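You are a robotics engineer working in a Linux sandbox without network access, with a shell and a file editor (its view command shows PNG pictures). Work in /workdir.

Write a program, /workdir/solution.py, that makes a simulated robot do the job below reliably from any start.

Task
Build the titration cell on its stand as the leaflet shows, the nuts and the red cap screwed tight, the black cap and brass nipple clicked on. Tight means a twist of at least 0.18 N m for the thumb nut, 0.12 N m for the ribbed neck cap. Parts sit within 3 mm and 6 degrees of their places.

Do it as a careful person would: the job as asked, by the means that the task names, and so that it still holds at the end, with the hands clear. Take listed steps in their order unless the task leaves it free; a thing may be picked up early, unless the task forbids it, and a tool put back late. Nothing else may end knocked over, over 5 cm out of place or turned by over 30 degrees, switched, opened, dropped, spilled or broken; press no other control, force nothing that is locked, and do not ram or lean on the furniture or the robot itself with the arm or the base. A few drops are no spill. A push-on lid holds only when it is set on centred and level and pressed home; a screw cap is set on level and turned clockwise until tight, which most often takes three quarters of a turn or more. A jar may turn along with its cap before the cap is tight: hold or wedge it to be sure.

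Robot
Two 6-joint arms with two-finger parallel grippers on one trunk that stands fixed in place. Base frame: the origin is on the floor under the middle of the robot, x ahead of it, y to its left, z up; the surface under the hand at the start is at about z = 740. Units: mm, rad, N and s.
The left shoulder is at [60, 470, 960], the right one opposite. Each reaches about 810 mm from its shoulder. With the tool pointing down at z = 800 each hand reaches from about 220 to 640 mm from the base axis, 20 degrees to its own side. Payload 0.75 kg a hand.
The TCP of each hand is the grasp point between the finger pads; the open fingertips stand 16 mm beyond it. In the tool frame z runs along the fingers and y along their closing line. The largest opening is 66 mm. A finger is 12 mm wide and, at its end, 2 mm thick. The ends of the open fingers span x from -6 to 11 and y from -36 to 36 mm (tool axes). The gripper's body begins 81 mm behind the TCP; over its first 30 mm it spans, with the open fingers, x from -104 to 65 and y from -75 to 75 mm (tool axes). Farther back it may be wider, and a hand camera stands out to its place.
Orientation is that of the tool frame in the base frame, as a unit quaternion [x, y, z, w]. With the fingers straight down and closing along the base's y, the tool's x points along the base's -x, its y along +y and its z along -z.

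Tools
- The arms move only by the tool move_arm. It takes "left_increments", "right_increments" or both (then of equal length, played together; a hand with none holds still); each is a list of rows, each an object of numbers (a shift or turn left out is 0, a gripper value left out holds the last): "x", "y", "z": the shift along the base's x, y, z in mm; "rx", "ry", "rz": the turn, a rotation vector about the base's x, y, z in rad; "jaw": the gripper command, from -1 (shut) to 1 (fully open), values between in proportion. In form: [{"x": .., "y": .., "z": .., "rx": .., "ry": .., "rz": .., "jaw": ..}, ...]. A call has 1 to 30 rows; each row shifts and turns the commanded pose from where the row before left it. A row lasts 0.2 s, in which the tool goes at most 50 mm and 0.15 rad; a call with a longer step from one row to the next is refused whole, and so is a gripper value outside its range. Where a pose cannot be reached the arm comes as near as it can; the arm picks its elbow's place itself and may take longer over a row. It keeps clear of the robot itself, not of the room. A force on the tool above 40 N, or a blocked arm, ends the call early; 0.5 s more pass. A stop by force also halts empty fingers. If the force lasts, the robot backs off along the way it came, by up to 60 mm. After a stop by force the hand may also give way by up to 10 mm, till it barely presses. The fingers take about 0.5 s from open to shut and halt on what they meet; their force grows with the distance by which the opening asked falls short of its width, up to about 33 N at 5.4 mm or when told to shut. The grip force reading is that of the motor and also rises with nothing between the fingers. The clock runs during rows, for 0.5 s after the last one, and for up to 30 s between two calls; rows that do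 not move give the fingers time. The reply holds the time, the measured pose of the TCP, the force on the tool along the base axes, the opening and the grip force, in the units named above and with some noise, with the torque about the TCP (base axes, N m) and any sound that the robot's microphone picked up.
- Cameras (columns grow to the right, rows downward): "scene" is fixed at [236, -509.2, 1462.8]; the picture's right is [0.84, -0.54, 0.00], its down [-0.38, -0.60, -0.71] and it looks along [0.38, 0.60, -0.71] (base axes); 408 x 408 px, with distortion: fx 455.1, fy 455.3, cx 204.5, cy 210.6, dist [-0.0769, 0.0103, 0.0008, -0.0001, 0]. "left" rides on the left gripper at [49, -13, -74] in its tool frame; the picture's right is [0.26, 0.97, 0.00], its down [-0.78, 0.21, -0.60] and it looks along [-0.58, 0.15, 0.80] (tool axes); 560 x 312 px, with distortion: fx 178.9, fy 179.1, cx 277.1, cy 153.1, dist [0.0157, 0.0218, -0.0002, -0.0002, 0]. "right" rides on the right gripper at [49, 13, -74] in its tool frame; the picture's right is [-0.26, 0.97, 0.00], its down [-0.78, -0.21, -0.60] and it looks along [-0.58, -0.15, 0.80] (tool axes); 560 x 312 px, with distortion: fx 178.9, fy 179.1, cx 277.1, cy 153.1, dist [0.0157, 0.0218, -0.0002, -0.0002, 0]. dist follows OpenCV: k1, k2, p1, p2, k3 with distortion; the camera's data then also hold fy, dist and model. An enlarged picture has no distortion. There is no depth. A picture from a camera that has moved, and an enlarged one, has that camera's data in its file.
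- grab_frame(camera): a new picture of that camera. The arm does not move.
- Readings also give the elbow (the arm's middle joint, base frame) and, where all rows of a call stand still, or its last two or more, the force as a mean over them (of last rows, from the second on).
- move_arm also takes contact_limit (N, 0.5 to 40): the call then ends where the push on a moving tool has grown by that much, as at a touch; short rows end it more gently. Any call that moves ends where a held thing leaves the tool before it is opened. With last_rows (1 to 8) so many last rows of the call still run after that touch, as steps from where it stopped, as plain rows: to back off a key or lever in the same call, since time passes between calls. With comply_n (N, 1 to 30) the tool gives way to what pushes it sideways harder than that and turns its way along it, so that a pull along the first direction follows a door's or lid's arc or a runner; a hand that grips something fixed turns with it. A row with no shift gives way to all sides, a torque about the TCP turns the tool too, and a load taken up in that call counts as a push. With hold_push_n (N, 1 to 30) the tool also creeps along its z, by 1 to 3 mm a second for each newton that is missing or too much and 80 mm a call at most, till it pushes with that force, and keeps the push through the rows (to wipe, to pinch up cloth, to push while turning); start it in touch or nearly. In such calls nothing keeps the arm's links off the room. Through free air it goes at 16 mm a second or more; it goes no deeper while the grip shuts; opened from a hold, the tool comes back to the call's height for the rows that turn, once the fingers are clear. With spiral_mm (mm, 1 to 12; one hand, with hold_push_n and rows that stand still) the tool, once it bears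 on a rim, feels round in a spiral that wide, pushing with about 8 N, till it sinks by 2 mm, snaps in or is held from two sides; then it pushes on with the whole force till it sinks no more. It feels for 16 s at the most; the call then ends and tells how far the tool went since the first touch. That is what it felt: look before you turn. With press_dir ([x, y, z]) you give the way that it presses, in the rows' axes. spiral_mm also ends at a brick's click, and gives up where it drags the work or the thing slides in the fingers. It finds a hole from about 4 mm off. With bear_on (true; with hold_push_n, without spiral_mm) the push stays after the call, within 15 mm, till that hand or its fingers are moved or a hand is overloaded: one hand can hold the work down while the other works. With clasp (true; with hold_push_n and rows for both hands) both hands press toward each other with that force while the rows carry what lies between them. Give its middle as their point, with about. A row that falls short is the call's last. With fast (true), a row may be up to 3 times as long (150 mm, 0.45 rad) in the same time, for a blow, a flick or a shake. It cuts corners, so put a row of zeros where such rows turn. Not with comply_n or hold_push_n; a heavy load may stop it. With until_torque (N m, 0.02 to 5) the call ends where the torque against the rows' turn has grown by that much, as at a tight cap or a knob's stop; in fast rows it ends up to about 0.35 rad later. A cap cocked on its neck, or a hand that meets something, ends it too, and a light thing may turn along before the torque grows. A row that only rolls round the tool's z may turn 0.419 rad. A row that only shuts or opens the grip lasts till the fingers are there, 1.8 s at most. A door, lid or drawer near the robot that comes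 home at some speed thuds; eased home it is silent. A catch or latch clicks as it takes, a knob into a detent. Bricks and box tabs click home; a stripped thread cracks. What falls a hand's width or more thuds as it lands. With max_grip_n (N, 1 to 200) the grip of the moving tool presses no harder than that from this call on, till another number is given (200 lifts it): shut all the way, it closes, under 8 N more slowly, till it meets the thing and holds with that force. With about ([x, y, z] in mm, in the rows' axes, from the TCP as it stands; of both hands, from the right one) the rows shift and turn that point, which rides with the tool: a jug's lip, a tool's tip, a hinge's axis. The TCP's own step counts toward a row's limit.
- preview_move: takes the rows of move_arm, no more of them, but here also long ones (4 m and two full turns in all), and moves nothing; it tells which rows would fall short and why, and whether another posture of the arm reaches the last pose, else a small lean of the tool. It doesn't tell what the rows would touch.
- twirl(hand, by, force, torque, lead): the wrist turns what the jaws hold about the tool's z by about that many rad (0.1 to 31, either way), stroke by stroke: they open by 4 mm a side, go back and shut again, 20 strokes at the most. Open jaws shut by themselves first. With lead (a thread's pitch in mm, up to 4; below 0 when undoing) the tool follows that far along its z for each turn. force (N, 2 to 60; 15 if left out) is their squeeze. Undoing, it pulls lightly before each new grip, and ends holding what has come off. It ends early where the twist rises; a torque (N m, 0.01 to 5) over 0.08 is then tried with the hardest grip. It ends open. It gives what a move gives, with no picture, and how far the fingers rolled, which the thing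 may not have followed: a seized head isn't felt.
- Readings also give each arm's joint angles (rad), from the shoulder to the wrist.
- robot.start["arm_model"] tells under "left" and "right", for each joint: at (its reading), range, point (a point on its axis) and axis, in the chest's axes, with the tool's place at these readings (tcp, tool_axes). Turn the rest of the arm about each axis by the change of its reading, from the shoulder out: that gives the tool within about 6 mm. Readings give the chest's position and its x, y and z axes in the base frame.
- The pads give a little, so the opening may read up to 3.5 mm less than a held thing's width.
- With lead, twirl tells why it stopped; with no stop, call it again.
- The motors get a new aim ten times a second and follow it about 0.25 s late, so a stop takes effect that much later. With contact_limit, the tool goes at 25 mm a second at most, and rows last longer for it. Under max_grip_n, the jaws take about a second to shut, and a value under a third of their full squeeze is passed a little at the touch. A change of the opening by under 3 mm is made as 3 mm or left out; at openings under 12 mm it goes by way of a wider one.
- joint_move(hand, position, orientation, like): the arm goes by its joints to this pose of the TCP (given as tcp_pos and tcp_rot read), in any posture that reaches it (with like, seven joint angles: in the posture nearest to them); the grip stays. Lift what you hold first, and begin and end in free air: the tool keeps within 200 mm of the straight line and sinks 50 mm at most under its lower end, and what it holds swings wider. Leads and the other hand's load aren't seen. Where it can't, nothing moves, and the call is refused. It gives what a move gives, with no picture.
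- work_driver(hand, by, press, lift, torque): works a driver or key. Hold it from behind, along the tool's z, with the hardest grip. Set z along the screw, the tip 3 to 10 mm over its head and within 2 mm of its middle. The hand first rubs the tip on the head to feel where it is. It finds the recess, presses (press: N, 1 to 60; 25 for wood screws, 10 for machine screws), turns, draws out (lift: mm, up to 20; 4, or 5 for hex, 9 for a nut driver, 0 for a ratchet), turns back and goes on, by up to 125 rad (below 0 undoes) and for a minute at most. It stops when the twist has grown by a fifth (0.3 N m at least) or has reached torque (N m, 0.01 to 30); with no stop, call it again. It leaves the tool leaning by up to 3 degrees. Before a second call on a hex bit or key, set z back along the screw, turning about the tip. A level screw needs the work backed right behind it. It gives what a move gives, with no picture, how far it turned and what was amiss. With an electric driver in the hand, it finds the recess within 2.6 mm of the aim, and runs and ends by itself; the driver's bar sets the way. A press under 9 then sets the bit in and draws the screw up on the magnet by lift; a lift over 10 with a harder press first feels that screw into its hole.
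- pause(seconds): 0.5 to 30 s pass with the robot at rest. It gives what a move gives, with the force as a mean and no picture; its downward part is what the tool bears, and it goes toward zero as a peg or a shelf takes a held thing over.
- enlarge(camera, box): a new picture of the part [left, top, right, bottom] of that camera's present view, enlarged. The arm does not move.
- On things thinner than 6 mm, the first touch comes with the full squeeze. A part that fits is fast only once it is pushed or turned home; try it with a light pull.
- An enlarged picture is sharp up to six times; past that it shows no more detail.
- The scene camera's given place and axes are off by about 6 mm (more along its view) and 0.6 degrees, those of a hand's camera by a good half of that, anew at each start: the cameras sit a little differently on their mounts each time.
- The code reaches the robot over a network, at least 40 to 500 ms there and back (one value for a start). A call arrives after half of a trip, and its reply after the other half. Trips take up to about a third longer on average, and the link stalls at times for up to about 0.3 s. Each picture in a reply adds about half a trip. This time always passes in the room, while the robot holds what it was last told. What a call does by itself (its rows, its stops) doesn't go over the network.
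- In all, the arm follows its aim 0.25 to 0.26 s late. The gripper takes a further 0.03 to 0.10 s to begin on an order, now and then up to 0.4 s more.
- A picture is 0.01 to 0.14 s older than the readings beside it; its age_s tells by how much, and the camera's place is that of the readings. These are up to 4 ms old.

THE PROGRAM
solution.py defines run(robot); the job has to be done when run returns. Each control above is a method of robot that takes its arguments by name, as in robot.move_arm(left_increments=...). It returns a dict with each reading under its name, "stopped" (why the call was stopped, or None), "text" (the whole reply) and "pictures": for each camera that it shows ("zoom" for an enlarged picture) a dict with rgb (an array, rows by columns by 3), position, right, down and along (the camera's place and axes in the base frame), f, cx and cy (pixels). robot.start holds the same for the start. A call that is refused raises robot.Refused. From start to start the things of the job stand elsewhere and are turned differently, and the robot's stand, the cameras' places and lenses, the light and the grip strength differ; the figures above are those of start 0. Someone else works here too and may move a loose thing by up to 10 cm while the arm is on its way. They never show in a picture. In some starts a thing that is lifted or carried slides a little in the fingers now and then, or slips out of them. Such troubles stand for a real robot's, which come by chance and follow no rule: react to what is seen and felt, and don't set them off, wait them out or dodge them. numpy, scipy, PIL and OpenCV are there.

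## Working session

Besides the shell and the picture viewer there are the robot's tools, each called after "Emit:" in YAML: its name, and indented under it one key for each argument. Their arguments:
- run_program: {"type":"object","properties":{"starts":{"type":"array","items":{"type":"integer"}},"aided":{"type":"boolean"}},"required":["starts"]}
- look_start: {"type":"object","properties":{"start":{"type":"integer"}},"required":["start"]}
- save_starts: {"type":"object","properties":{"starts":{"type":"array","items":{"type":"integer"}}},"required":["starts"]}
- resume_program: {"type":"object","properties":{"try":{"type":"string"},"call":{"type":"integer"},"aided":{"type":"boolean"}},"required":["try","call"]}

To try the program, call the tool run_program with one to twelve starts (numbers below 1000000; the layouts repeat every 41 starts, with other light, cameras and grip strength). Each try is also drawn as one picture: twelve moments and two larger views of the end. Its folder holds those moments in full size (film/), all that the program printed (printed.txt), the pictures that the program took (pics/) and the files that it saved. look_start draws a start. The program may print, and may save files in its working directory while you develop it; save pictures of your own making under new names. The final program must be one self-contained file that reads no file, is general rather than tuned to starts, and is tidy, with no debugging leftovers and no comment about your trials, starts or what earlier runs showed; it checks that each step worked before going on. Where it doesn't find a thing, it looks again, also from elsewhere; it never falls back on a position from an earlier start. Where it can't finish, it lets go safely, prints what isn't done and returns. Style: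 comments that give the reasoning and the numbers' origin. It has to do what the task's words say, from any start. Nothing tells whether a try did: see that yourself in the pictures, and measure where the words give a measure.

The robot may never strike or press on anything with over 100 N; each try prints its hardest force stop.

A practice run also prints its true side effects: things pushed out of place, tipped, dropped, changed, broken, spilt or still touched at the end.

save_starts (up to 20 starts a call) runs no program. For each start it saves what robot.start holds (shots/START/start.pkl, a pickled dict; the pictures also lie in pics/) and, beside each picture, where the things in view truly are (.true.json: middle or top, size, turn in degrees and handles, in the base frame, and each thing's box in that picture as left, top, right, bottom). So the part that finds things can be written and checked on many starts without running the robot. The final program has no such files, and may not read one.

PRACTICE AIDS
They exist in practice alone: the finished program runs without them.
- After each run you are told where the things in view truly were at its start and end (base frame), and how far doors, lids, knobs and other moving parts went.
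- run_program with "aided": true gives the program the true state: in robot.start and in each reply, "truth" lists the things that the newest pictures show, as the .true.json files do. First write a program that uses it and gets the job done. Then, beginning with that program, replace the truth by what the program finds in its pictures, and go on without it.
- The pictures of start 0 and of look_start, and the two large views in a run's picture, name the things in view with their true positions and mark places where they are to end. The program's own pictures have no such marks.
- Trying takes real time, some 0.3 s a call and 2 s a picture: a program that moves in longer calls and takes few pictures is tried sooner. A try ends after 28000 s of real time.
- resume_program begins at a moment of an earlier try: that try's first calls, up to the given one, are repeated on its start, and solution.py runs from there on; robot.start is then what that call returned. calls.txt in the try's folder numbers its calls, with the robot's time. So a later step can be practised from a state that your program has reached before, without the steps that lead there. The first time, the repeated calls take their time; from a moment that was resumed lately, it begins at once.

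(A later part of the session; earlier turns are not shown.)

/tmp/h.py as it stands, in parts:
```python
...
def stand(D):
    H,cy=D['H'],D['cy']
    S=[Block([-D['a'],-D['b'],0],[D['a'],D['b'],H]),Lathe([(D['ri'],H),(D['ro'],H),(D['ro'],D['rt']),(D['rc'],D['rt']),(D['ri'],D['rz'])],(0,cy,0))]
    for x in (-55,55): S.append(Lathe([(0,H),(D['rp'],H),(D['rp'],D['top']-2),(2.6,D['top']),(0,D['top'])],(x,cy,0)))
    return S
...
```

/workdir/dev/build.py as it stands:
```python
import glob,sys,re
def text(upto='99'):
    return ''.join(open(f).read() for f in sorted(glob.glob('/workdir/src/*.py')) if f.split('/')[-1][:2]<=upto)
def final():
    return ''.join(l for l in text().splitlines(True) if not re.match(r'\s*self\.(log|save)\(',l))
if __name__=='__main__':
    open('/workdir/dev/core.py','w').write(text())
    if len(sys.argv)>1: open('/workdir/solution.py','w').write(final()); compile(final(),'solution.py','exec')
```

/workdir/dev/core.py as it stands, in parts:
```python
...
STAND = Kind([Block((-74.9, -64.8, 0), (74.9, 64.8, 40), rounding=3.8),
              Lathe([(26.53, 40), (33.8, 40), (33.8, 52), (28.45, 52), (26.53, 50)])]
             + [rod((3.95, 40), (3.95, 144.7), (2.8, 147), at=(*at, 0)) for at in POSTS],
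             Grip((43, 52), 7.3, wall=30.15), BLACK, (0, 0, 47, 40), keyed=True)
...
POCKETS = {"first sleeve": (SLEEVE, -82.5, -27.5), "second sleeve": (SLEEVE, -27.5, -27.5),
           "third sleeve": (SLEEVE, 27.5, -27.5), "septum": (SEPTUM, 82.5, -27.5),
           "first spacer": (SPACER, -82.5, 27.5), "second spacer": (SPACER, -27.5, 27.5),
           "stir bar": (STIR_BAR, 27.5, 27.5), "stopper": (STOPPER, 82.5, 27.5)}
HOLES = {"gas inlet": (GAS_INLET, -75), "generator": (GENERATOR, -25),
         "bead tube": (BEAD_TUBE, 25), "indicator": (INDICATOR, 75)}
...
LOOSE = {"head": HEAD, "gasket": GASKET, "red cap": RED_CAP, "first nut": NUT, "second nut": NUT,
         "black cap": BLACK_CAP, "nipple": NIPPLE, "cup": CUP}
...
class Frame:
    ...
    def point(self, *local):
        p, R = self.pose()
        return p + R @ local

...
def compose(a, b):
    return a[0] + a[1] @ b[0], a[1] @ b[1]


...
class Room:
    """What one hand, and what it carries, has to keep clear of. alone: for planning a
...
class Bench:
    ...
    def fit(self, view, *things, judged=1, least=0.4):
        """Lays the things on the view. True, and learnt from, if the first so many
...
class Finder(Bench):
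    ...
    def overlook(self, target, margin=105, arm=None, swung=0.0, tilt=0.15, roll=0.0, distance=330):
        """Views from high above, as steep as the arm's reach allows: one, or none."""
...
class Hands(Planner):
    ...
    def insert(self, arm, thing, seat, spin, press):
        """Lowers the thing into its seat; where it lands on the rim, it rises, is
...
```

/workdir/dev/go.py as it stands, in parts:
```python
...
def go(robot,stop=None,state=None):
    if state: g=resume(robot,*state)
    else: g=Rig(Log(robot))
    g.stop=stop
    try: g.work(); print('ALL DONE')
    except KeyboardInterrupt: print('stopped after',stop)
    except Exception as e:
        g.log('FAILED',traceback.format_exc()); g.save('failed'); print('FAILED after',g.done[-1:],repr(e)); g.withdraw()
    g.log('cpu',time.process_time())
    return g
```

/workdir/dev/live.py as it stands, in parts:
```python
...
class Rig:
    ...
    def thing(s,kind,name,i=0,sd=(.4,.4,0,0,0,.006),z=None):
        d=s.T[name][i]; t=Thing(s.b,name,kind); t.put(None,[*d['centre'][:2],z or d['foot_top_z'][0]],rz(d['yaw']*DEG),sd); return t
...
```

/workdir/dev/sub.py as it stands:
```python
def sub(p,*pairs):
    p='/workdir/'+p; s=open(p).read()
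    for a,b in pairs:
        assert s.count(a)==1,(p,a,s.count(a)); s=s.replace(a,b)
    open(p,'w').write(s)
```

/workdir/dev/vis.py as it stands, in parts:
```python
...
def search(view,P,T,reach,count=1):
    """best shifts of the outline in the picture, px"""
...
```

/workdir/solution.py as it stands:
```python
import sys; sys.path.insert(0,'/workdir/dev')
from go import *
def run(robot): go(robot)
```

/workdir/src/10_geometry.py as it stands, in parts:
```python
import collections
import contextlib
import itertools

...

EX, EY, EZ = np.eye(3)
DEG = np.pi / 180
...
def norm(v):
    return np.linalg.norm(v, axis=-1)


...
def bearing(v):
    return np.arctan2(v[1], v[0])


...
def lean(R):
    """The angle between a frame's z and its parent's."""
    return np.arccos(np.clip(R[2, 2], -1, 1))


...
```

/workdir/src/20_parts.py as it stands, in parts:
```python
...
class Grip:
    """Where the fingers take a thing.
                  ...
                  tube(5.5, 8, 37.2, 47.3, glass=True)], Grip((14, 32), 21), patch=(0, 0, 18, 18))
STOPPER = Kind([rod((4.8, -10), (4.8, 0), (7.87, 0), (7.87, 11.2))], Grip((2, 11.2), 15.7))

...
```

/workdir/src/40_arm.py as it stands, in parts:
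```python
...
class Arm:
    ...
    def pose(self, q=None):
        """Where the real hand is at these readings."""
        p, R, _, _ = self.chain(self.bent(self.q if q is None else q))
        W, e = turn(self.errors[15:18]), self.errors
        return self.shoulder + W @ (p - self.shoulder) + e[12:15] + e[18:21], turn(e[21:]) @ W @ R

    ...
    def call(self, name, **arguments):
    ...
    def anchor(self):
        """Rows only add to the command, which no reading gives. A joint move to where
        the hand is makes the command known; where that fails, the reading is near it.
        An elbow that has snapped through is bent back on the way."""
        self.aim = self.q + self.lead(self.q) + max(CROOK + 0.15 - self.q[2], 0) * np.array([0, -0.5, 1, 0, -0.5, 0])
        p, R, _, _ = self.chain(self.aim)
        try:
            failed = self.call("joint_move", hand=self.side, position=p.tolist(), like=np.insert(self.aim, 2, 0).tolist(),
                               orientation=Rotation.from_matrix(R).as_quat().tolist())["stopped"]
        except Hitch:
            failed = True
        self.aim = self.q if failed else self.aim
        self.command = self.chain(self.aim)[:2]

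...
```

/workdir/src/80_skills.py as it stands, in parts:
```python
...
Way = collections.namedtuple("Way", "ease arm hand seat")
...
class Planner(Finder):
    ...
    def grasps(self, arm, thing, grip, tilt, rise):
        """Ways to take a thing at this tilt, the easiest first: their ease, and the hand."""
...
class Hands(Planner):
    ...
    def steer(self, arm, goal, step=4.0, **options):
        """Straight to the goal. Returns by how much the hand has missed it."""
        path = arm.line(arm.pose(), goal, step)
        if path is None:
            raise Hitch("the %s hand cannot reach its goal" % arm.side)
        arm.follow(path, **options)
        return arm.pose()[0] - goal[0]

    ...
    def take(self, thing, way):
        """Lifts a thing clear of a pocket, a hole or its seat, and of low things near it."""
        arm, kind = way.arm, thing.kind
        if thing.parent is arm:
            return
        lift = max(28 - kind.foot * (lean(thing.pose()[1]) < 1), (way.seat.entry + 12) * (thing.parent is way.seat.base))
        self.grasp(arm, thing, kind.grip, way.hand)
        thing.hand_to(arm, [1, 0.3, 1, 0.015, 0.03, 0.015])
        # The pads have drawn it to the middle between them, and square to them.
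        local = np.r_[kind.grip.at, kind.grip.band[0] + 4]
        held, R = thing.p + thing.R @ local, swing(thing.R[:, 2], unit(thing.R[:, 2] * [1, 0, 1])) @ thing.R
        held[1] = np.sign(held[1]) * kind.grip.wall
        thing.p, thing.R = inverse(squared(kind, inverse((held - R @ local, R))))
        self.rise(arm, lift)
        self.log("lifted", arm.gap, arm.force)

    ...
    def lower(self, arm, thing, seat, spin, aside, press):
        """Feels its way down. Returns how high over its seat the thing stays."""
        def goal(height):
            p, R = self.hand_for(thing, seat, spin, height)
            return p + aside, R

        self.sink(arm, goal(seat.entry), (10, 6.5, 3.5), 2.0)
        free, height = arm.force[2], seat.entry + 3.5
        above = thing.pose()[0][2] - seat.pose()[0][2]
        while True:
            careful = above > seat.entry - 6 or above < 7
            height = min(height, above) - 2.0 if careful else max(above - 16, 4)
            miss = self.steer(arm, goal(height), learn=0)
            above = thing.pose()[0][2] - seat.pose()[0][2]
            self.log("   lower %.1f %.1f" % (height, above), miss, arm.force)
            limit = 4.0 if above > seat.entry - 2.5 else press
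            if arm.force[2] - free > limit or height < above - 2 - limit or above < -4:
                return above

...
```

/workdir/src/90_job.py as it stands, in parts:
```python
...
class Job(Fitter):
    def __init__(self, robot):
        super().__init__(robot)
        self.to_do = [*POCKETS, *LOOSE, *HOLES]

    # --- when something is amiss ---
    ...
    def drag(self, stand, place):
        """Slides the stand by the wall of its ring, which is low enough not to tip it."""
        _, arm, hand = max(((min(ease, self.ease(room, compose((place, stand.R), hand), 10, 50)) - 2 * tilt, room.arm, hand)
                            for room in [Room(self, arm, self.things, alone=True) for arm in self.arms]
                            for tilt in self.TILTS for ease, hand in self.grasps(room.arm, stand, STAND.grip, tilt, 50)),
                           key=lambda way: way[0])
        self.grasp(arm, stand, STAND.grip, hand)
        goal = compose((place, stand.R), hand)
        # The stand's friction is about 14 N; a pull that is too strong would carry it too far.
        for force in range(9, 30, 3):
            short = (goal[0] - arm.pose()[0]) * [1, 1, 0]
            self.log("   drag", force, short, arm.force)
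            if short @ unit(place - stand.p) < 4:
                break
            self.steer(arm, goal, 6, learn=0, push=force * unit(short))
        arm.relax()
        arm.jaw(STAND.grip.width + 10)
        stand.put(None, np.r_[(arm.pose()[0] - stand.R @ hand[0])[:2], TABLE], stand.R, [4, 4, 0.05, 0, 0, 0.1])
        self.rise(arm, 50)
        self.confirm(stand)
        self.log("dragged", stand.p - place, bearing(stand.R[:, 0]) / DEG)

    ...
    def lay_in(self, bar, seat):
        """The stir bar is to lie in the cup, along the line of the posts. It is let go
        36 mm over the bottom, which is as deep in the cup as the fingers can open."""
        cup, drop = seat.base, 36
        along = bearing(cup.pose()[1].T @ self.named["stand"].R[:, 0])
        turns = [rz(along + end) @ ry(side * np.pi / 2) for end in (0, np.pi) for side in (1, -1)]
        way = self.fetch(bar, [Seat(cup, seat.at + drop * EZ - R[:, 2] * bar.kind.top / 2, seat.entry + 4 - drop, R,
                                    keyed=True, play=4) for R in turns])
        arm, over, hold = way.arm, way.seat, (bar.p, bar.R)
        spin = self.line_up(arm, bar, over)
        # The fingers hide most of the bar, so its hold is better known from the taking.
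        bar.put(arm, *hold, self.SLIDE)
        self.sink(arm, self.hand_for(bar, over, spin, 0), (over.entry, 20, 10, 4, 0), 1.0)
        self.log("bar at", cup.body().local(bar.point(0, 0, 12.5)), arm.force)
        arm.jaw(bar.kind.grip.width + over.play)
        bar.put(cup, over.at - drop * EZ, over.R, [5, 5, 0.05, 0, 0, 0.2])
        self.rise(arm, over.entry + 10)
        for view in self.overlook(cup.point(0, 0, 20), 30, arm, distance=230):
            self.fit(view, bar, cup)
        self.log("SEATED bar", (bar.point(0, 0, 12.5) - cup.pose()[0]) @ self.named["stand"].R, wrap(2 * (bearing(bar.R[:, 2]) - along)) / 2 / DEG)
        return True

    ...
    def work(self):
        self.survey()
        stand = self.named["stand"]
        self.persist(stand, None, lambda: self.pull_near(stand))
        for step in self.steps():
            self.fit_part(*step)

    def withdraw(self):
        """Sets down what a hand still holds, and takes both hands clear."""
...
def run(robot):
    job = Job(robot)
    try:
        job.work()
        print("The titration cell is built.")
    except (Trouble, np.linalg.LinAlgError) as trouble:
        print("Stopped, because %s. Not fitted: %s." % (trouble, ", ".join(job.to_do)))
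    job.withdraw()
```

View /tmp/m.png

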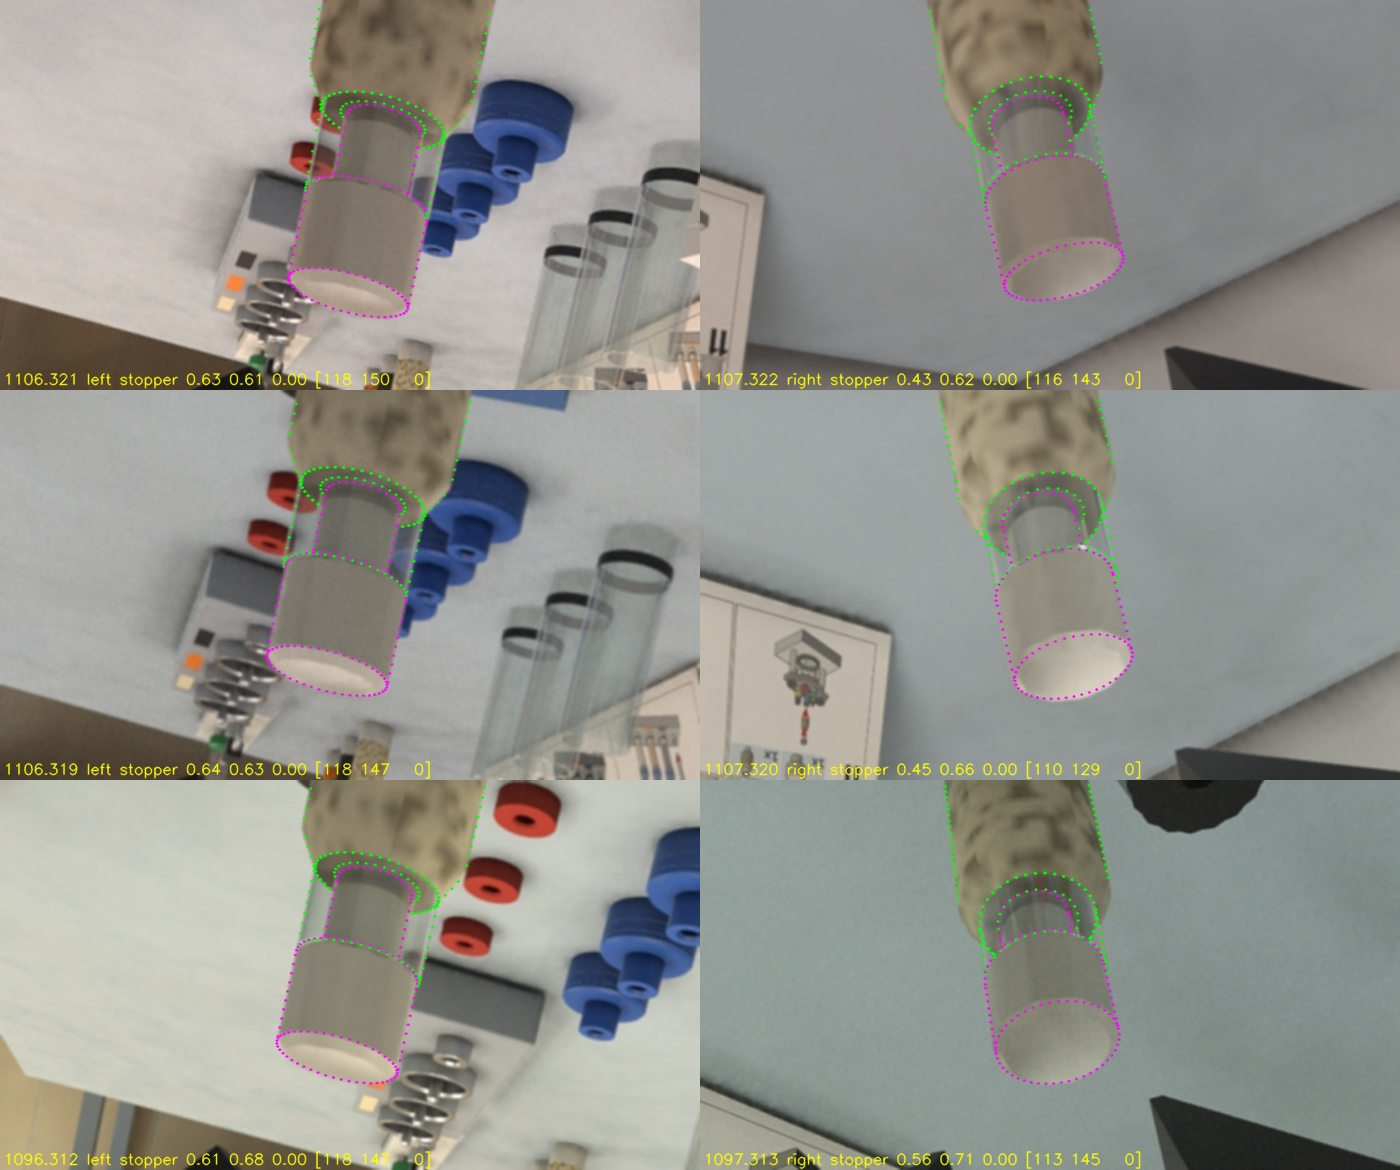

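```bash
cd /workdir && cat > /tmp/e.py <<'EOF'
import sys; sys.path.insert(0,'dev')
from sub import sub
sub('src/20_parts.py',
('''Grip((2, 11.2), 15.7))''','''Grip((2, 11.2), 15.7), bold=0.88)'''))
EOF
python3 /tmp/e.py; cat dev/slides.py | head -30; python3 dev/slides.py '04[0-9]*' '05[2-9]*' '063*' 2>&1 | tail -40; grep -h -E "LOST" runs/04[2-9]_*/log.txt runs/052_*/log.txt runs/063_*/log.txt | cut -d' ' -f3- | sort | uniq -c | sort -rn | head -30
```

```text
import sys,glob,re,collections,numpy as np
T=collections.defaultdict(list)
for pat in sys.argv[1:]:
  for d in sorted(glob.glob('/workdir/runs/%s'%pat)):
    try: L=open(d+'/log.txt').read().split('\n')
    except: continue
    cur=None; acc=None
    for l in L:
        m=re.search(r'grasped (.*?) [\d.]+ [\d.]+ \[',l)
        if m: cur=m.group(1); acc=np.zeros(6); n=0
        if cur:
            m=re.match(r'\d+\.\d+ (left|right) %s ([\d.]+) \[\d+\] d \[(.*?)\] \[(.*?)\]'%cur,l)
            if m and float(m.group(2))>.4: acc+=np.r_[[float(x) for x in m.group(3).split()],[float(x) for x in m.group(4).split()]]
            if 'SAVED' in l and '_over' in l:
                T[cur].append((np.linalg.norm(acc[:3]),np.linalg.norm(acc[3:]),d.split('/')[-1],acc)); cur=None
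            elif 'LOST' in l:
                if 'slip' in l or 'slid' in l: print(d.split('/')[-1],l)
                cur=None
for k,v in T.items():
    a=np.array([x[:2] for x in v]); print('%-14s n=%d  shift med %.1f p90 %.1f | turn med %.1f p90 %.1f'%(k,len(v),np.median(a[:,0]),np.percentile(a[:,0],90),np.median(a[:,1]),np.percentile(a[:,1],90)), [(x[2],round(x[0],1),round(x[1]),round(x[3][2],1)) for x in v if x[0]>4.5 or x[1]>8][:8])
045_start0 303 LOST head it slipped out of the left hand
046_start44 312 LOST head it slipped out of the left hand
052_start49 88 LOST gasket it slipped out of the left hand
052_start49 313 LOST gasket it slipped out of the left hand
052_start52 271 LOST gasket it slipped out of the left hand
052_start54 305 LOST head it slipped out of the left hand
059_start41 278 LOST gasket it slipped out of the left hand
059_start41 328 LOST head it slipped out of the left hand
059_start48 303 LOST gasket it slipped out of the left hand
059_start48 391 LOST head it slipped out of the left hand
059_start56 294 LOST head it slipped out of the left hand
059_start59 281 LOST gasket it slipped out of the left hand
059_start59 586 LOST head it slipped out of the left hand
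059_start83 404 LOST gasket it slipped out of the left hand
059_start83 454 LOST head it slipped out of the left hand
059_start88 278 LOST gasket it slipped out of the left hand
059_start88 328 LOST head it slipped out of the left hand
gasket         n=63  shift med 1.4 p90 2.2 | turn med 0.7 p90 1.4 [('052_start49', np.float64(5.2), 1, np.float64(5.0))]
head           n=53  shift med 0.7 p90 1.3 | turn med 0.4 p90 0.9 []
first nut      n=48  shift med 0.8 p90 1.3 | turn med 0.5 p90 1.0 []
second nut     n=48  shift med 0.9 p90 1.5 | turn med 0.4 p90 0.8 []
septum         n=49  shift med 1.4 p90 2.3 | turn med 1.3 p90 2.6 [('045_start16', np.float64(7.4), 2, np.float64(-7.2))]
red cap        n=47  shift med 0.9 p90 1.8 | turn med 0.5 p90 1.0 []
first sleeve   n=46  shift med 1.4 p90 2.1 | turn med 0.7 p90 1.8 []
second sleeve  n=45  shift med 1.4 p90 2.7 | turn med 0.7 p90 2.2 [('043_start5', np.float64(4.6), 0, np.float64(1.4))]
third sleeve   n=46  shift med 1.3 p90 2.5 | turn med 0.8 p90 2.0 []
generator      n=45  shift med 1.0 p90 2.1 | turn med 0.6 p90 1.3 [('063_start90', np.float64(16.1), 1, np.float64(-16.1))]
indicator      n=45  shift med 0.9 p90 1.7 | turn med 0.7 p90 1.3 []
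gas inlet      n=44  shift med 1.0 p90 1.8 | turn med 0.8 p90 1.5 [('063_start94', np.float64(4.8), 1, np.float64(-4.5))]
nipple         n=43  shift med 0.8 p90 1.2 | turn med 0.6 p90 1.1 []
black cap      n=51  shift med 0.8 p90 1.7 | turn med 0.4 p90 0.7 []
bead tube      n=41  shift med 1.0 p90 1.7 | turn med 0.5 p90 1.1 []
stopper        n=41  shift med 1.8 p90 3.1 | turn med 2.4 p90 3.7 []
first spacer   n=60  shift med 1.2 p90 2.1 | turn med 0.9 p90 1.5 [('045_start14', np.float64(5.8), 1, np.float64(-5.7)), ('059_start54', np.float64(10.1), 1, np.float64(-9.9))]
second spacer  n=60  shift med 1.1 p90 1.9 | turn med 1.0 p90 1.6 [('047_start19', np.float64(11.3), 0, np.float64(-11.2))]
cup            n=60  shift med 2.1 p90 3.4 | turn med 0.7 p90 1.8 [('043_start12', np.float64(4.5), 2, np.float64(1.3)), ('046_start19', np.float64(6.7), 0, np.float64(-6.6)), ('047_start15', np.float64(4.6), 1, np.float64(0.0))]
      6 stir bar it is not where it was
      6 gasket it is not where it was
      3 third sleeve the right hand cannot reach its goal
      3 third sleeve it does not go into its place
      3 stir bar the right arm was stopped on its way
      3 head it slipped out of the left hand
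      3 gasket it slipped out of the left hand
      3 gasket it does not go into its place
      2 stopper it is not in its place
      2 stir bar the robot refused a move: it found no way there; nothing moved
      2 septum it is not where it was
      2 red cap the fingers missed it
      2 black cap it is not where it was
      1 third sleeve it is not in its place
      1 stir bar the right arm has no free way
      1 stir bar the fingers missed it
      1 septum it is not in its place
      1 second sleeve the right hand cannot reach its goal
      1 second nut the fingers missed it
      1 red cap it is not where it was
      1 nipple the right arm has no free way
      1 nipple it is not where it was
      1 head it is not where it was
      1 gasket the fingers missed it
      1 gasket it is not in its place
      1 first sleeve the right hand cannot reach its goal
      1 first sleeve the left arm was stopped on its way
      1 first sleeve it is not where it was
      1 first nut it is not where it was
      1 cup it is not where it was
```

```bash
cd /workdir && for d in runs/04[2-9]_* runs/05[2-9]_* runs/063_*; do [ -f $d/log.txt ] && a=$(grep -h "SEATED bar" $d/log.txt | cut -d' ' -f4- | tr -s ' ') && [ -n "$a" ] && echo "${d#runs/} $a | $(grep -h 'bar at' $d/log.txt | cut -d' ' -f4- | tr -s ' ')"; done | column -c 200
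```

```text
bash: column: command not found
```

```bash
cd /workdir && for d in runs/04[2-9]_* runs/05[2-9]_* runs/063_*; do [ -f $d/log.txt ] && a=$(grep -h "SEATED bar" $d/log.txt | cut -d' ' -f4- | tr -s ' ') && [ -n "$a" ] && echo "${d#runs/} $a | $(grep -h 'bar at' $d/log.txt | cut -d' ' -f4- | tr -s ' ' | cut -d']' -f1)"; done | sed 's/_start/_/' | paste - - 
```

```text
042_1 [ 2.3 -0.5 7. ] 0.79 | 36 [ 0.5 -0.7 42. 	043_11 [ 3.2 -2.2 7.5] -0.22 | 36 [ 0.3 -1. 44.1
043_12 [-0.2 -1.2 7.5] -2.37 | 36 [-0.8 -0.5 44.4	043_2 [2.1 0.1 7.5] 0.21 | 36 [-0.4 -0.7 42.7
043_3 [ 0.3 -1.8 7.5] 2.18 | 36 [-0.3 -0.3 43.2	043_5 [ 2. -3.8 7.5] 0.89 | 36 [-0.2 -0.1 43.3
043_7 [-3.1 1.5 7.5] -0.81 | 36 [-0.9 0.8 45.5	043_8 [0. 0. 7.5] -0.00 | 44 [ 0.6 0.9 50.9
043_9 [-0.7 2.5 7.5] -0.46 | 36 [ 0.6 -0.3 44.7	045_0 [-1.2 -0.1 7.5] 0.35 | [-0.6 -0.1 42.9
045_13 [1.7 1.7 7.5] -3.05 | [-0. -0. 44.1	045_15 [-0.1 0.1 7.5] 1.40 | [ 0.7 0.1 43.4
045_16 [-0.5 0.8 7.5] 0.64 | [ 0.6 -0.5 43.6	045_17 [0.9 0.3 7.5] -1.02 | [-0.2 0.3 43.2
045_4 [-0.5 -0.1 7.5] -0.95 | [-0.6 -1. 42.5	046_1 [-1.1 0.1 7.5] -0.55 | [-0.7 -0.5 42.2
046_14 [-2.4 0.2 7.5] -0.74 | [ 0.1 -0.4 42.8	046_15 [-0.4 0.1 7.5] 0.37 | [ 0.4 -0.7 44.9
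046_19 [-2.6 0.3 7.5] 0.09 | [ 0. 0.4 44.6	046_4 [0.9 0.4 7.5] -1.05 | [ 0.1 0.1 43.1
046_43 [-0.3 1.1 7.5] -3.47 | [ 0.7 0.5 43.5	046_44 [ 0.9 -0.2 7.5] -0.22 | [-0.7 0.4 43.3
047_1 [-1.1 -0.4 7.5] 0.36 | [-0.4 -0.5 43.5	047_15 [ 0.8 -1. 7.5] 3.85 | [-0.5 -0.9 42.4
047_17 [2.5 1.1 7.5] -2.42 | [-0.3 0.2 44.2	047_18 [-1.7 0.1 7.5] 1.74 | [-0.5 -0.3 44.8
047_19 [-1.2 -0.4 7.5] 0.34 | [-0.5 0. 43.4	047_46 [-0.4 0.7 7.5] -0.61 | [ 0. -0.3 43.1
047_47 [0.4 0. 7.5] 1.11 | [ 0.2 -0.2 43.8	047_48 [0.3 0.5 7.5] 1.27 | [-0.3 0.3 44. 
052_41 [0.7 0.4 7.5] 0.30 | [ 0. 0.4 42.2	052_43 [0.9 0.2 7.5] -2.86 | [ 0.5 -0.5 44.1
052_45 [-1.8 0.1 7.5] 0.72 | [-0.7 0.3 43.6	052_48 [10.5 1.7 7.5] -16.89 | [ 0.2 -1.2 41.7
052_49 [-2.8 -0.3 7.5] 0.48 | [-0.3 0.6 43.2	052_51 [ 1.9 -0.2 7.5] 0.54 | [ 0.5 0. 43.6
052_52 [-1.6 0.3 7.5] -0.52 | [-0.4 -0.8 43.8	052_53 [1.3 0.3 7.5] -0.18 | [-0.1 -0.3 41.8
052_54 [6.6 3.7 7.5] -6.80 | [ 0.2 0.6 45.3	052_57 [-2.3 -0.1 7.5] 0.29 | [-0.6 0.4 43.4
059_41 [3.5 0.2 7.5] 0.71 | [ 0.2 -0.1 39.2	059_48 [-3.8 0.7 7.5] 1.04 | [-1.1 0.2 39.5
059_56 [0.7 1. 7.5] -1.88 | [ 0.4 -0.9 39.5	059_59 [-2.8 0.2 7.5] 0.30 | [-0.3 0.7 39.8
059_83 [2.8 0.3 7.5] 0.39 | [ 1.3 -0.3 40.8	059_88 [0.5 1.1 7.5] -0.19 | [ 0.2 0.7 39.1
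063_60 [-0.9 -0.6 7.5] -0.28 | [-0.1 0.6 41.6	063_82 [-0.7 1.4 7.5] -0.36 | [ 0.6 0.1 42.9
063_83 [ 1.2 -0.1 7.5] 0.22 | [ 0.2 -0.3 43.8	063_84 [ 0.7 -1.2 7.5] 0.36 | [ 0.7 -0.1 44.9
063_89 [ 0.3 -0.1 7.5] 1.00 | [ 0.5 -0.2 43. 	063_90 [-2. -0.6 7.5] -0.17 | [-0.1 -0. 43.5
063_93 [-0.7 1.1 7.5] 0.75 | [-0.5 0.7 41.8	063_94 [-1.3 -1.7 7.5] 3.56 | [ 0.2 -0.6 42.4
063_95 [-1.7 1.4 7.5] -0.01 | [ 0.7 0.3 45.3	063_97 [1.8 0.4 7.5] 0.35 | [-0.5 -0.6 43.6
```

```bash
cd /workdir && sed -n 60,209p src/10_geometry.py; python3 -m pyflakes --version; python3 dev/build.py; python3 -c "
import sys; sys.path.insert(0,'dev'); import build
for i,l in enumerate(build.final().split('\n')):
    if len(l)>120: print(i+1,len(l),l.strip()[:60])"
```

```text
def swing(a, b):
    """The shortest rotation that takes the direction a to the direction b."""
    axis = np.cross(a, b)
    return turn(unit(axis) * np.arctan2(norm(axis), np.dot(a, b)))


def lean(R):
    """The angle between a frame's z and its parent's."""
    return np.arccos(np.clip(R[2, 2], -1, 1))


def tool(azimuth, tilt, roll=0.0):
    """A hand pointing down, its fingers then swung out by tilt toward azimuth."""
    return rz(azimuth) @ ry(np.pi - tilt) @ rz(roll)


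def twist_map(p, R, about):
    """Takes a small shift and turn of the point p, in the axes R, to the
    shift of the point `about` and the turn, in the base's axes."""
    return np.block([[R, np.cross(R.T, about - p).T], [np.zeros((3, 3)), R]])


class Lathe:
    """A solid of revolution about z: a closed profile of (radius, height),
    running outward along the bottom, up the outside and back over the top.

    glass: hides nothing.  plain: corners that leave no line in a picture.
    lines: further circles that do.  drawn=False: only blocks views and moves.
    """

    def __init__(self, profile, at=(0, 0, 0), glass=False, plain=(), lines=(), drawn=True):
        self.profile, self.at = np.array(profile, float), np.array(at, float)
        self.glass, self.plain, self.lines, self.drawn = glass, plain, lines, drawn
        self.sides = np.roll(self.profile, -1, 0) - self.profile
        self.radius = self.profile[:, 0].max()
        self.corners = self.at + list(itertools.product(
            (-self.radius, self.radius), (-self.radius, self.radius),
            (self.profile[:, 1].min(), self.profile[:, 1].max())))

    def edges(self, eye, step):
        """Points, tangents and outward normals of its circles and its outline."""
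        def ring(r, z, normal, a):
            c, s = np.cos(a), np.sin(a)
            return (np.stack([r * c, r * s, z + 0 * a], 1), np.stack([-s, c, 0 * a], 1),
                    np.stack([normal[0] * c, normal[0] * s, normal[1] + 0 * a], 1))

        def around(r):
            count = max(12, int(2 * np.pi * r / step))
            return (np.arange(count) + 0.5) * 2 * np.pi / count

        eye = eye - self.at
        normals = unit(self.sides[:, ::-1] * [1, -1])
        found = [ring(r, z, (0.7, 0.7), around(r)) for r, z in self.lines]
        for i, ((r, z), side, normal) in enumerate(zip(self.profile, self.sides, normals)):
            if r > 0 and i not in self.plain:
                found.append(ring(r, z, unit(normal + normals[i - 1]), around(r)))
            # The outline of a cone is the two lines where a ray just grazes it.
            if side[1] > 0.5 * step:
                cos = (r - normal[1] * (eye[2] - z) / normal[0]) / max(norm(eye[:2]), 1e-6)
                count = max(1, int(norm(side) / step))
                k = (np.arange(count) + 0.5) / count
                for sign in (1, -1) if abs(cos) < 1 else ():
                    a = np.full(count, bearing(eye) + sign * np.arccos(cos))
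                    P, _, N = ring(r + k * side[0], z + k * side[1], normal, a)
                    found.append((P, ring(0, 0, unit(side), a)[2], N))
        P, T, N = (np.vstack(a) for a in zip(*found))
        return P + self.at, T, N

    def hides(self, eye, P):
        """Which of the sight lines from the eye to the points it cuts."""
        hidden = np.zeros(len(P), bool)
        o, d = eye - self.at, P - eye
        dd, od, oo = (d[:, :2] ** 2).sum(1) + 1e-9, d[:, :2] @ o[:2], o[:2] @ o[:2]
        near = np.flatnonzero(oo - od * od / dd < self.radius ** 2)
        if self.glass or not len(near):
            return hidden
        dd, od, dz = dd[near], od[near], d[near, 2] + 1e-9
        for (r0, z0), (r1, z1) in zip(self.profile, self.profile + self.sides):
            if abs(z1 - z0) < 1e-6:
                t = (z0 - o[2]) / dz
                rr = oo + 2 * t * od + t * t * dd
                hidden[near] |= (t > 0) & (t < 1) & ((rr - r0 * r0) * (rr - r1 * r1) < 0)
            elif r0 + r1 > 0:
                k = (r1 - r0) / (z1 - z0)
                m = r0 + k * (o[2] - z0)
                a, b = dd - (k * dz) ** 2 + 1e-12, od - m * k * dz
                square = b * b - a * (oo - m * m)
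                for sign in (1, -1):
                    t = (sign * np.sqrt(np.maximum(square, 0)) - b) / a
                    z = o[2] + t * dz
                    hidden[near] |= (square > 0) & (t > 0) & (t < 1) & ((z - z0) * (z - z1) < 0)
        return hidden

    def distance(self, P):
        """From the points to its surface; below zero inside."""
        d = (np.c_[norm((P - self.at)[:, :2]), P[:, 2] - self.at[2]])[:, None] - self.profile
        t = np.clip((d * self.sides).sum(2) / ((self.sides ** 2).sum(1) + 1e-9), 0, 1)
        level = d[..., 1] / (self.sides[:, 1] + 1e-9)
        crossed = (level >= 0) & (level < 1) & (d[..., 0] < level * self.sides[:, 0])
        return norm(d - t[..., None] * self.sides).min(1) * np.where(crossed.sum(1) % 2, -1, 1)


class Hull:
    """The convex solid spanned by some corners. It blocks views and moves."""
    drawn = False

    def __init__(self, corners):
        self.corners = np.array(corners, float)
        self.mesh = ConvexHull(self.corners)
        self.planes = np.unique(self.mesh.equations.round(6), axis=0)

    def hides(self, eye, P):
        rate = (P - eye) @ self.planes[:, :3].T + 1e-9
        t = -(self.planes[:, :3] @ eye + self.planes[:, 3]) / rate
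        enter = np.where(rate < 0, t, 0).max(1)
        return np.maximum(enter, 0) < np.where(rate > 0, t, 1).min(1).clip(max=1)

    def distance(self, P):
        return (P @ self.planes[:, :3].T + self.planes[:, 3]).max(1)


class Block(Hull):
    """A box between two corners. Rounded edges show only as its outline."""

    def __init__(self, low, high, drawn=True, rounding=0.0):
        self.middle, self.half = np.add(high, low) / 2, np.subtract(high, low) / 2
        self.drawn, self.rounding = drawn, rounding
        signs = np.array(list(itertools.product((1, -1), repeat=3)))
        super().__init__(np.vstack([self.middle + signs * (self.half - rounding * (1 - axis))
                                    for axis in np.eye(3)[:3 if rounding else 1]]))

    def edges(self, eye, step):
        found, axes, inner = [(np.zeros((0, 3)),) * 3], np.eye(3), self.half - self.rounding
        for a, s1, s2 in itertools.product(range(3), (1, -1), (1, -1)):
            count = max(1, int(2 * inner[a] / step))
            k = (2 * np.arange(count)[:, None] + 1) / count - 1
            side = s1 * axes[a - 1] + s2 * axes[a - 2]
            at, normal = self.middle + side * inner, 0.7 * side
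            if self.rounding:
                normal = unit(np.cross(axes[a], at - eye))
                normal *= np.sign(normal @ side)
            if (normal * side >= 0).all():
                found.append((at + self.rounding * normal + k * axes[a] * inner, axes[a] + 0 * k, normal + 0 * k))
        return tuple(np.vstack(a) for a in zip(*found))

    def distance(self, P):
        out = abs(P - self.middle) - self.half
        return norm(np.maximum(out, 0)) + np.minimum(out.max(1), 0)
710 122 failed = self.call("joint_move", hand=self.side, position=p.
1685 121 lift = max(28 - kind.foot * (lean(thing.pose()[1]) < 1), (wa
2076 124 _, arm, hand = max(((min(ease, self.ease(room, compose((plac
2078 121 for tilt in self.TILTS for ease, hand in self.grasps(room.ar
python3.13: No module named pyflakes
```

```bash
cd /workdir && cat > /tmp/e.py <<'EOF'
import sys; sys.path.insert(0,'dev')
from sub import sub
sub('src/10_geometry.py',
('''import collections
import contextlib
''','''"""Builds the titration cell on its stand.

The parts fit with about 1 mm of play, while the arms' readings are off by
several mm and degrees. So nothing is done blind: outlines of the known parts
are fitted to enlarged pictures, and one filter learns from all fits where the
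things are and how the arms and cameras err.

The bench is surveyed with the hand cameras, and the stand is drawn to where an
upright hand reaches its threads. Then each part, in the leaflet's order, is
taken, measured over its seat by both hands' cameras, lowered by feel and
looked at again. Threads are turned to a measured torque, and catches are
pressed until they are heard to snap. Whatever goes otherwise is a Hitch: the
part is sought anew and its step is done again.
"""
import collections
import contextlib
'''))
sub('src/40_arm.py',
('''        try:
            failed = self.call("joint_move", hand=self.side, position=p.tolist(), like=np.insert(self.aim, 2, 0).tolist(),
                               orientation=Rotation.from_matrix(R).as_quat().tolist())["stopped"]
''','''        try:
            failed = self.call("joint_move", hand=self.side, position=p.tolist(),
                               orientation=Rotation.from_matrix(R).as_quat().tolist(),
                               like=np.insert(self.aim, 2, 0).tolist())["stopped"]
'''))
sub('src/80_skills.py',
('''        lift = max(28 - kind.foot * (lean(thing.pose()[1]) < 1), (way.seat.entry + 12) * (thing.parent is way.seat.base))
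''','''        lift = 28 - kind.foot if lean(thing.pose()[1]) < 1 else 28
        if thing.parent is way.seat.base:
            lift = max(lift, way.seat.entry + 12)
'''))
sub('src/90_job.py',
('''        self.to_do = [*POCKETS, *LOOSE, *HOLES]
''','''        self.to_do, self.flaws = [*POCKETS, *LOOSE, *HOLES], []
'''),
('''        _, arm, hand = max(((min(ease, self.ease(room, compose((place, stand.R), hand), 10, 50)) - 2 * tilt, room.arm, hand)
                            for room in [Room(self, arm, self.things, alone=True) for arm in self.arms]
                            for tilt in self.TILTS for ease, hand in self.grasps(room.arm, stand, STAND.grip, tilt, 50)),
                           key=lambda way: way[0])
''','''        ways = []
        for arm, tilt in itertools.product(self.arms, self.TILTS):
            room = Room(self, arm, self.things, alone=True)
            for ease, hand in self.grasps(arm, stand, STAND.grip, tilt, 50):
                there = self.ease(room, compose((place, stand.R), hand), 10, 50)
                ways.append(Way(min(ease, there) - 2 * tilt, arm, hand, None))
        _, arm, hand, _ = max(ways, key=lambda way: way.ease)
'''),
('''        for view in self.overlook(cup.point(0, 0, 20), 30, arm, distance=230):
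            self.fit(view, bar, cup)
''','''        views = (view for swung in (0, 0.6, -0.6)
                 for view in self.overlook(cup.point(0, 0, 20), 30, arm, swung, distance=230))
        seen = any(self.fit(view, bar, cup) for view in views)
        off = norm(bar.point(0, 0, bar.kind.top / 2) - seat.pose()[0])
        if not seen or off > 3 or abs(np.sin(bearing(bar.R[:, 2]) - along)) > np.sin(6 * DEG):
            # No finger reaches the cup's bottom, and the rest can be built all the same.
            self.flaws.append("the stir bar is not seen within 3 mm and 6 degrees of its place in the cup")
'''),
('''    try:
        job.work()
        print("The titration cell is built.")
    except (Trouble, np.linalg.LinAlgError) as trouble:
        print("Stopped, because %s. Not fitted: %s." % (trouble, ", ".join(job.to_do)))
    job.withdraw()
''','''    try:
        job.work()
    except Exception as trouble:      # whatever the cause, the hands have to let go and come clear
        job.flaws.append("%s; not fitted: %s" % (trouble, ", ".join(job.to_do)))
    job.withdraw()
    print("Not done: %s." % "; ".join(job.flaws) if job.flaws else "The titration cell is built.")
'''))
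sub('dev/go.py',("try: g.work(); print('ALL DONE')","try: g.work(); print('ALL DONE',g.flaws)"),("    g.stop=stop\n","    g.stop=stop\n    if not hasattr(g,'flaws'): g.flaws=[]\n"))
EOF
python3 /tmp/e.py; python3 dev/build.py; cat > dev/lint.py <<'EOF'
import ast,sys,re
sys.path.insert(0,'/workdir/dev'); import build
src=build.final(); T=ast.parse(src)
for i,l in enumerate(src.split('\n')):
    if len(l)>120: print('long',i+1)
for f in ast.walk(T):
    if isinstance(f,ast.FunctionDef):
        st={n.id for n in ast.walk(f) if isinstance(n,ast.Name) and isinstance(n.ctx,ast.Store)}|{a.arg for a in f.args.args}
        ld={n.id for n in ast.walk(f) if isinstance(n,ast.Name) and isinstance(n.ctx,ast.Load)}
        u=st-ld-{'_','self'}
        if u: print('unused',f.name,u)
        if len(re.findall(r'\b%s\b'%f.name,src))<2: print('never called',f.name)
for n in T.body:
    if isinstance(n,ast.Assign):
        for x in ast.walk(n.targets[0]):
            if isinstance(x,ast.Name) and len(re.findall(r'\b%s\b'%x.id,src))<2: print('unused const',x.id)
for a in set(re.findall(r'self\.(\w+)',src)):
    if len(re.findall(r'\.%s\b'%a,src))<2 and not re.search(r'(def %s\(|\b%s\b[\w, ]* = )'%(a,a),src): print('attr',a)
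print(len(src.split('\n')),'lines')
EOF
python3 dev/lint.py
```

```text
unused lower {'miss'}
unused const EX
2215 lines
```

```bash
cd /workdir && cat > /tmp/e.py <<'EOF'
import sys; sys.path.insert(0,'dev')
from sub import sub
sub('src/80_skills.py',
('''            miss = self.steer(arm, goal(height), learn=0)
            above = thing.pose()[0][2] - seat.pose()[0][2]
            self.log("   lower %.1f %.1f" % (height, above), miss, arm.force)
''','''            self.steer(arm, goal(height), learn=0)
            above = thing.pose()[0][2] - seat.pose()[0][2]
            self.log("   lower %.1f %.1f" % (height, above), arm.pose()[0] - goal(height)[0], arm.force)
'''))
sub('src/10_geometry.py',('EX, EY, EZ = np.eye(3)','EY, EZ = np.eye(3)[1:]'))
EOF
python3 /tmp/e.py; grep -n "EX" dev/*.py | grep -v core | grep -v TEXT | head -3; python3 dev/build.py; python3 dev/lint.py
```

```text
2215 lines
```

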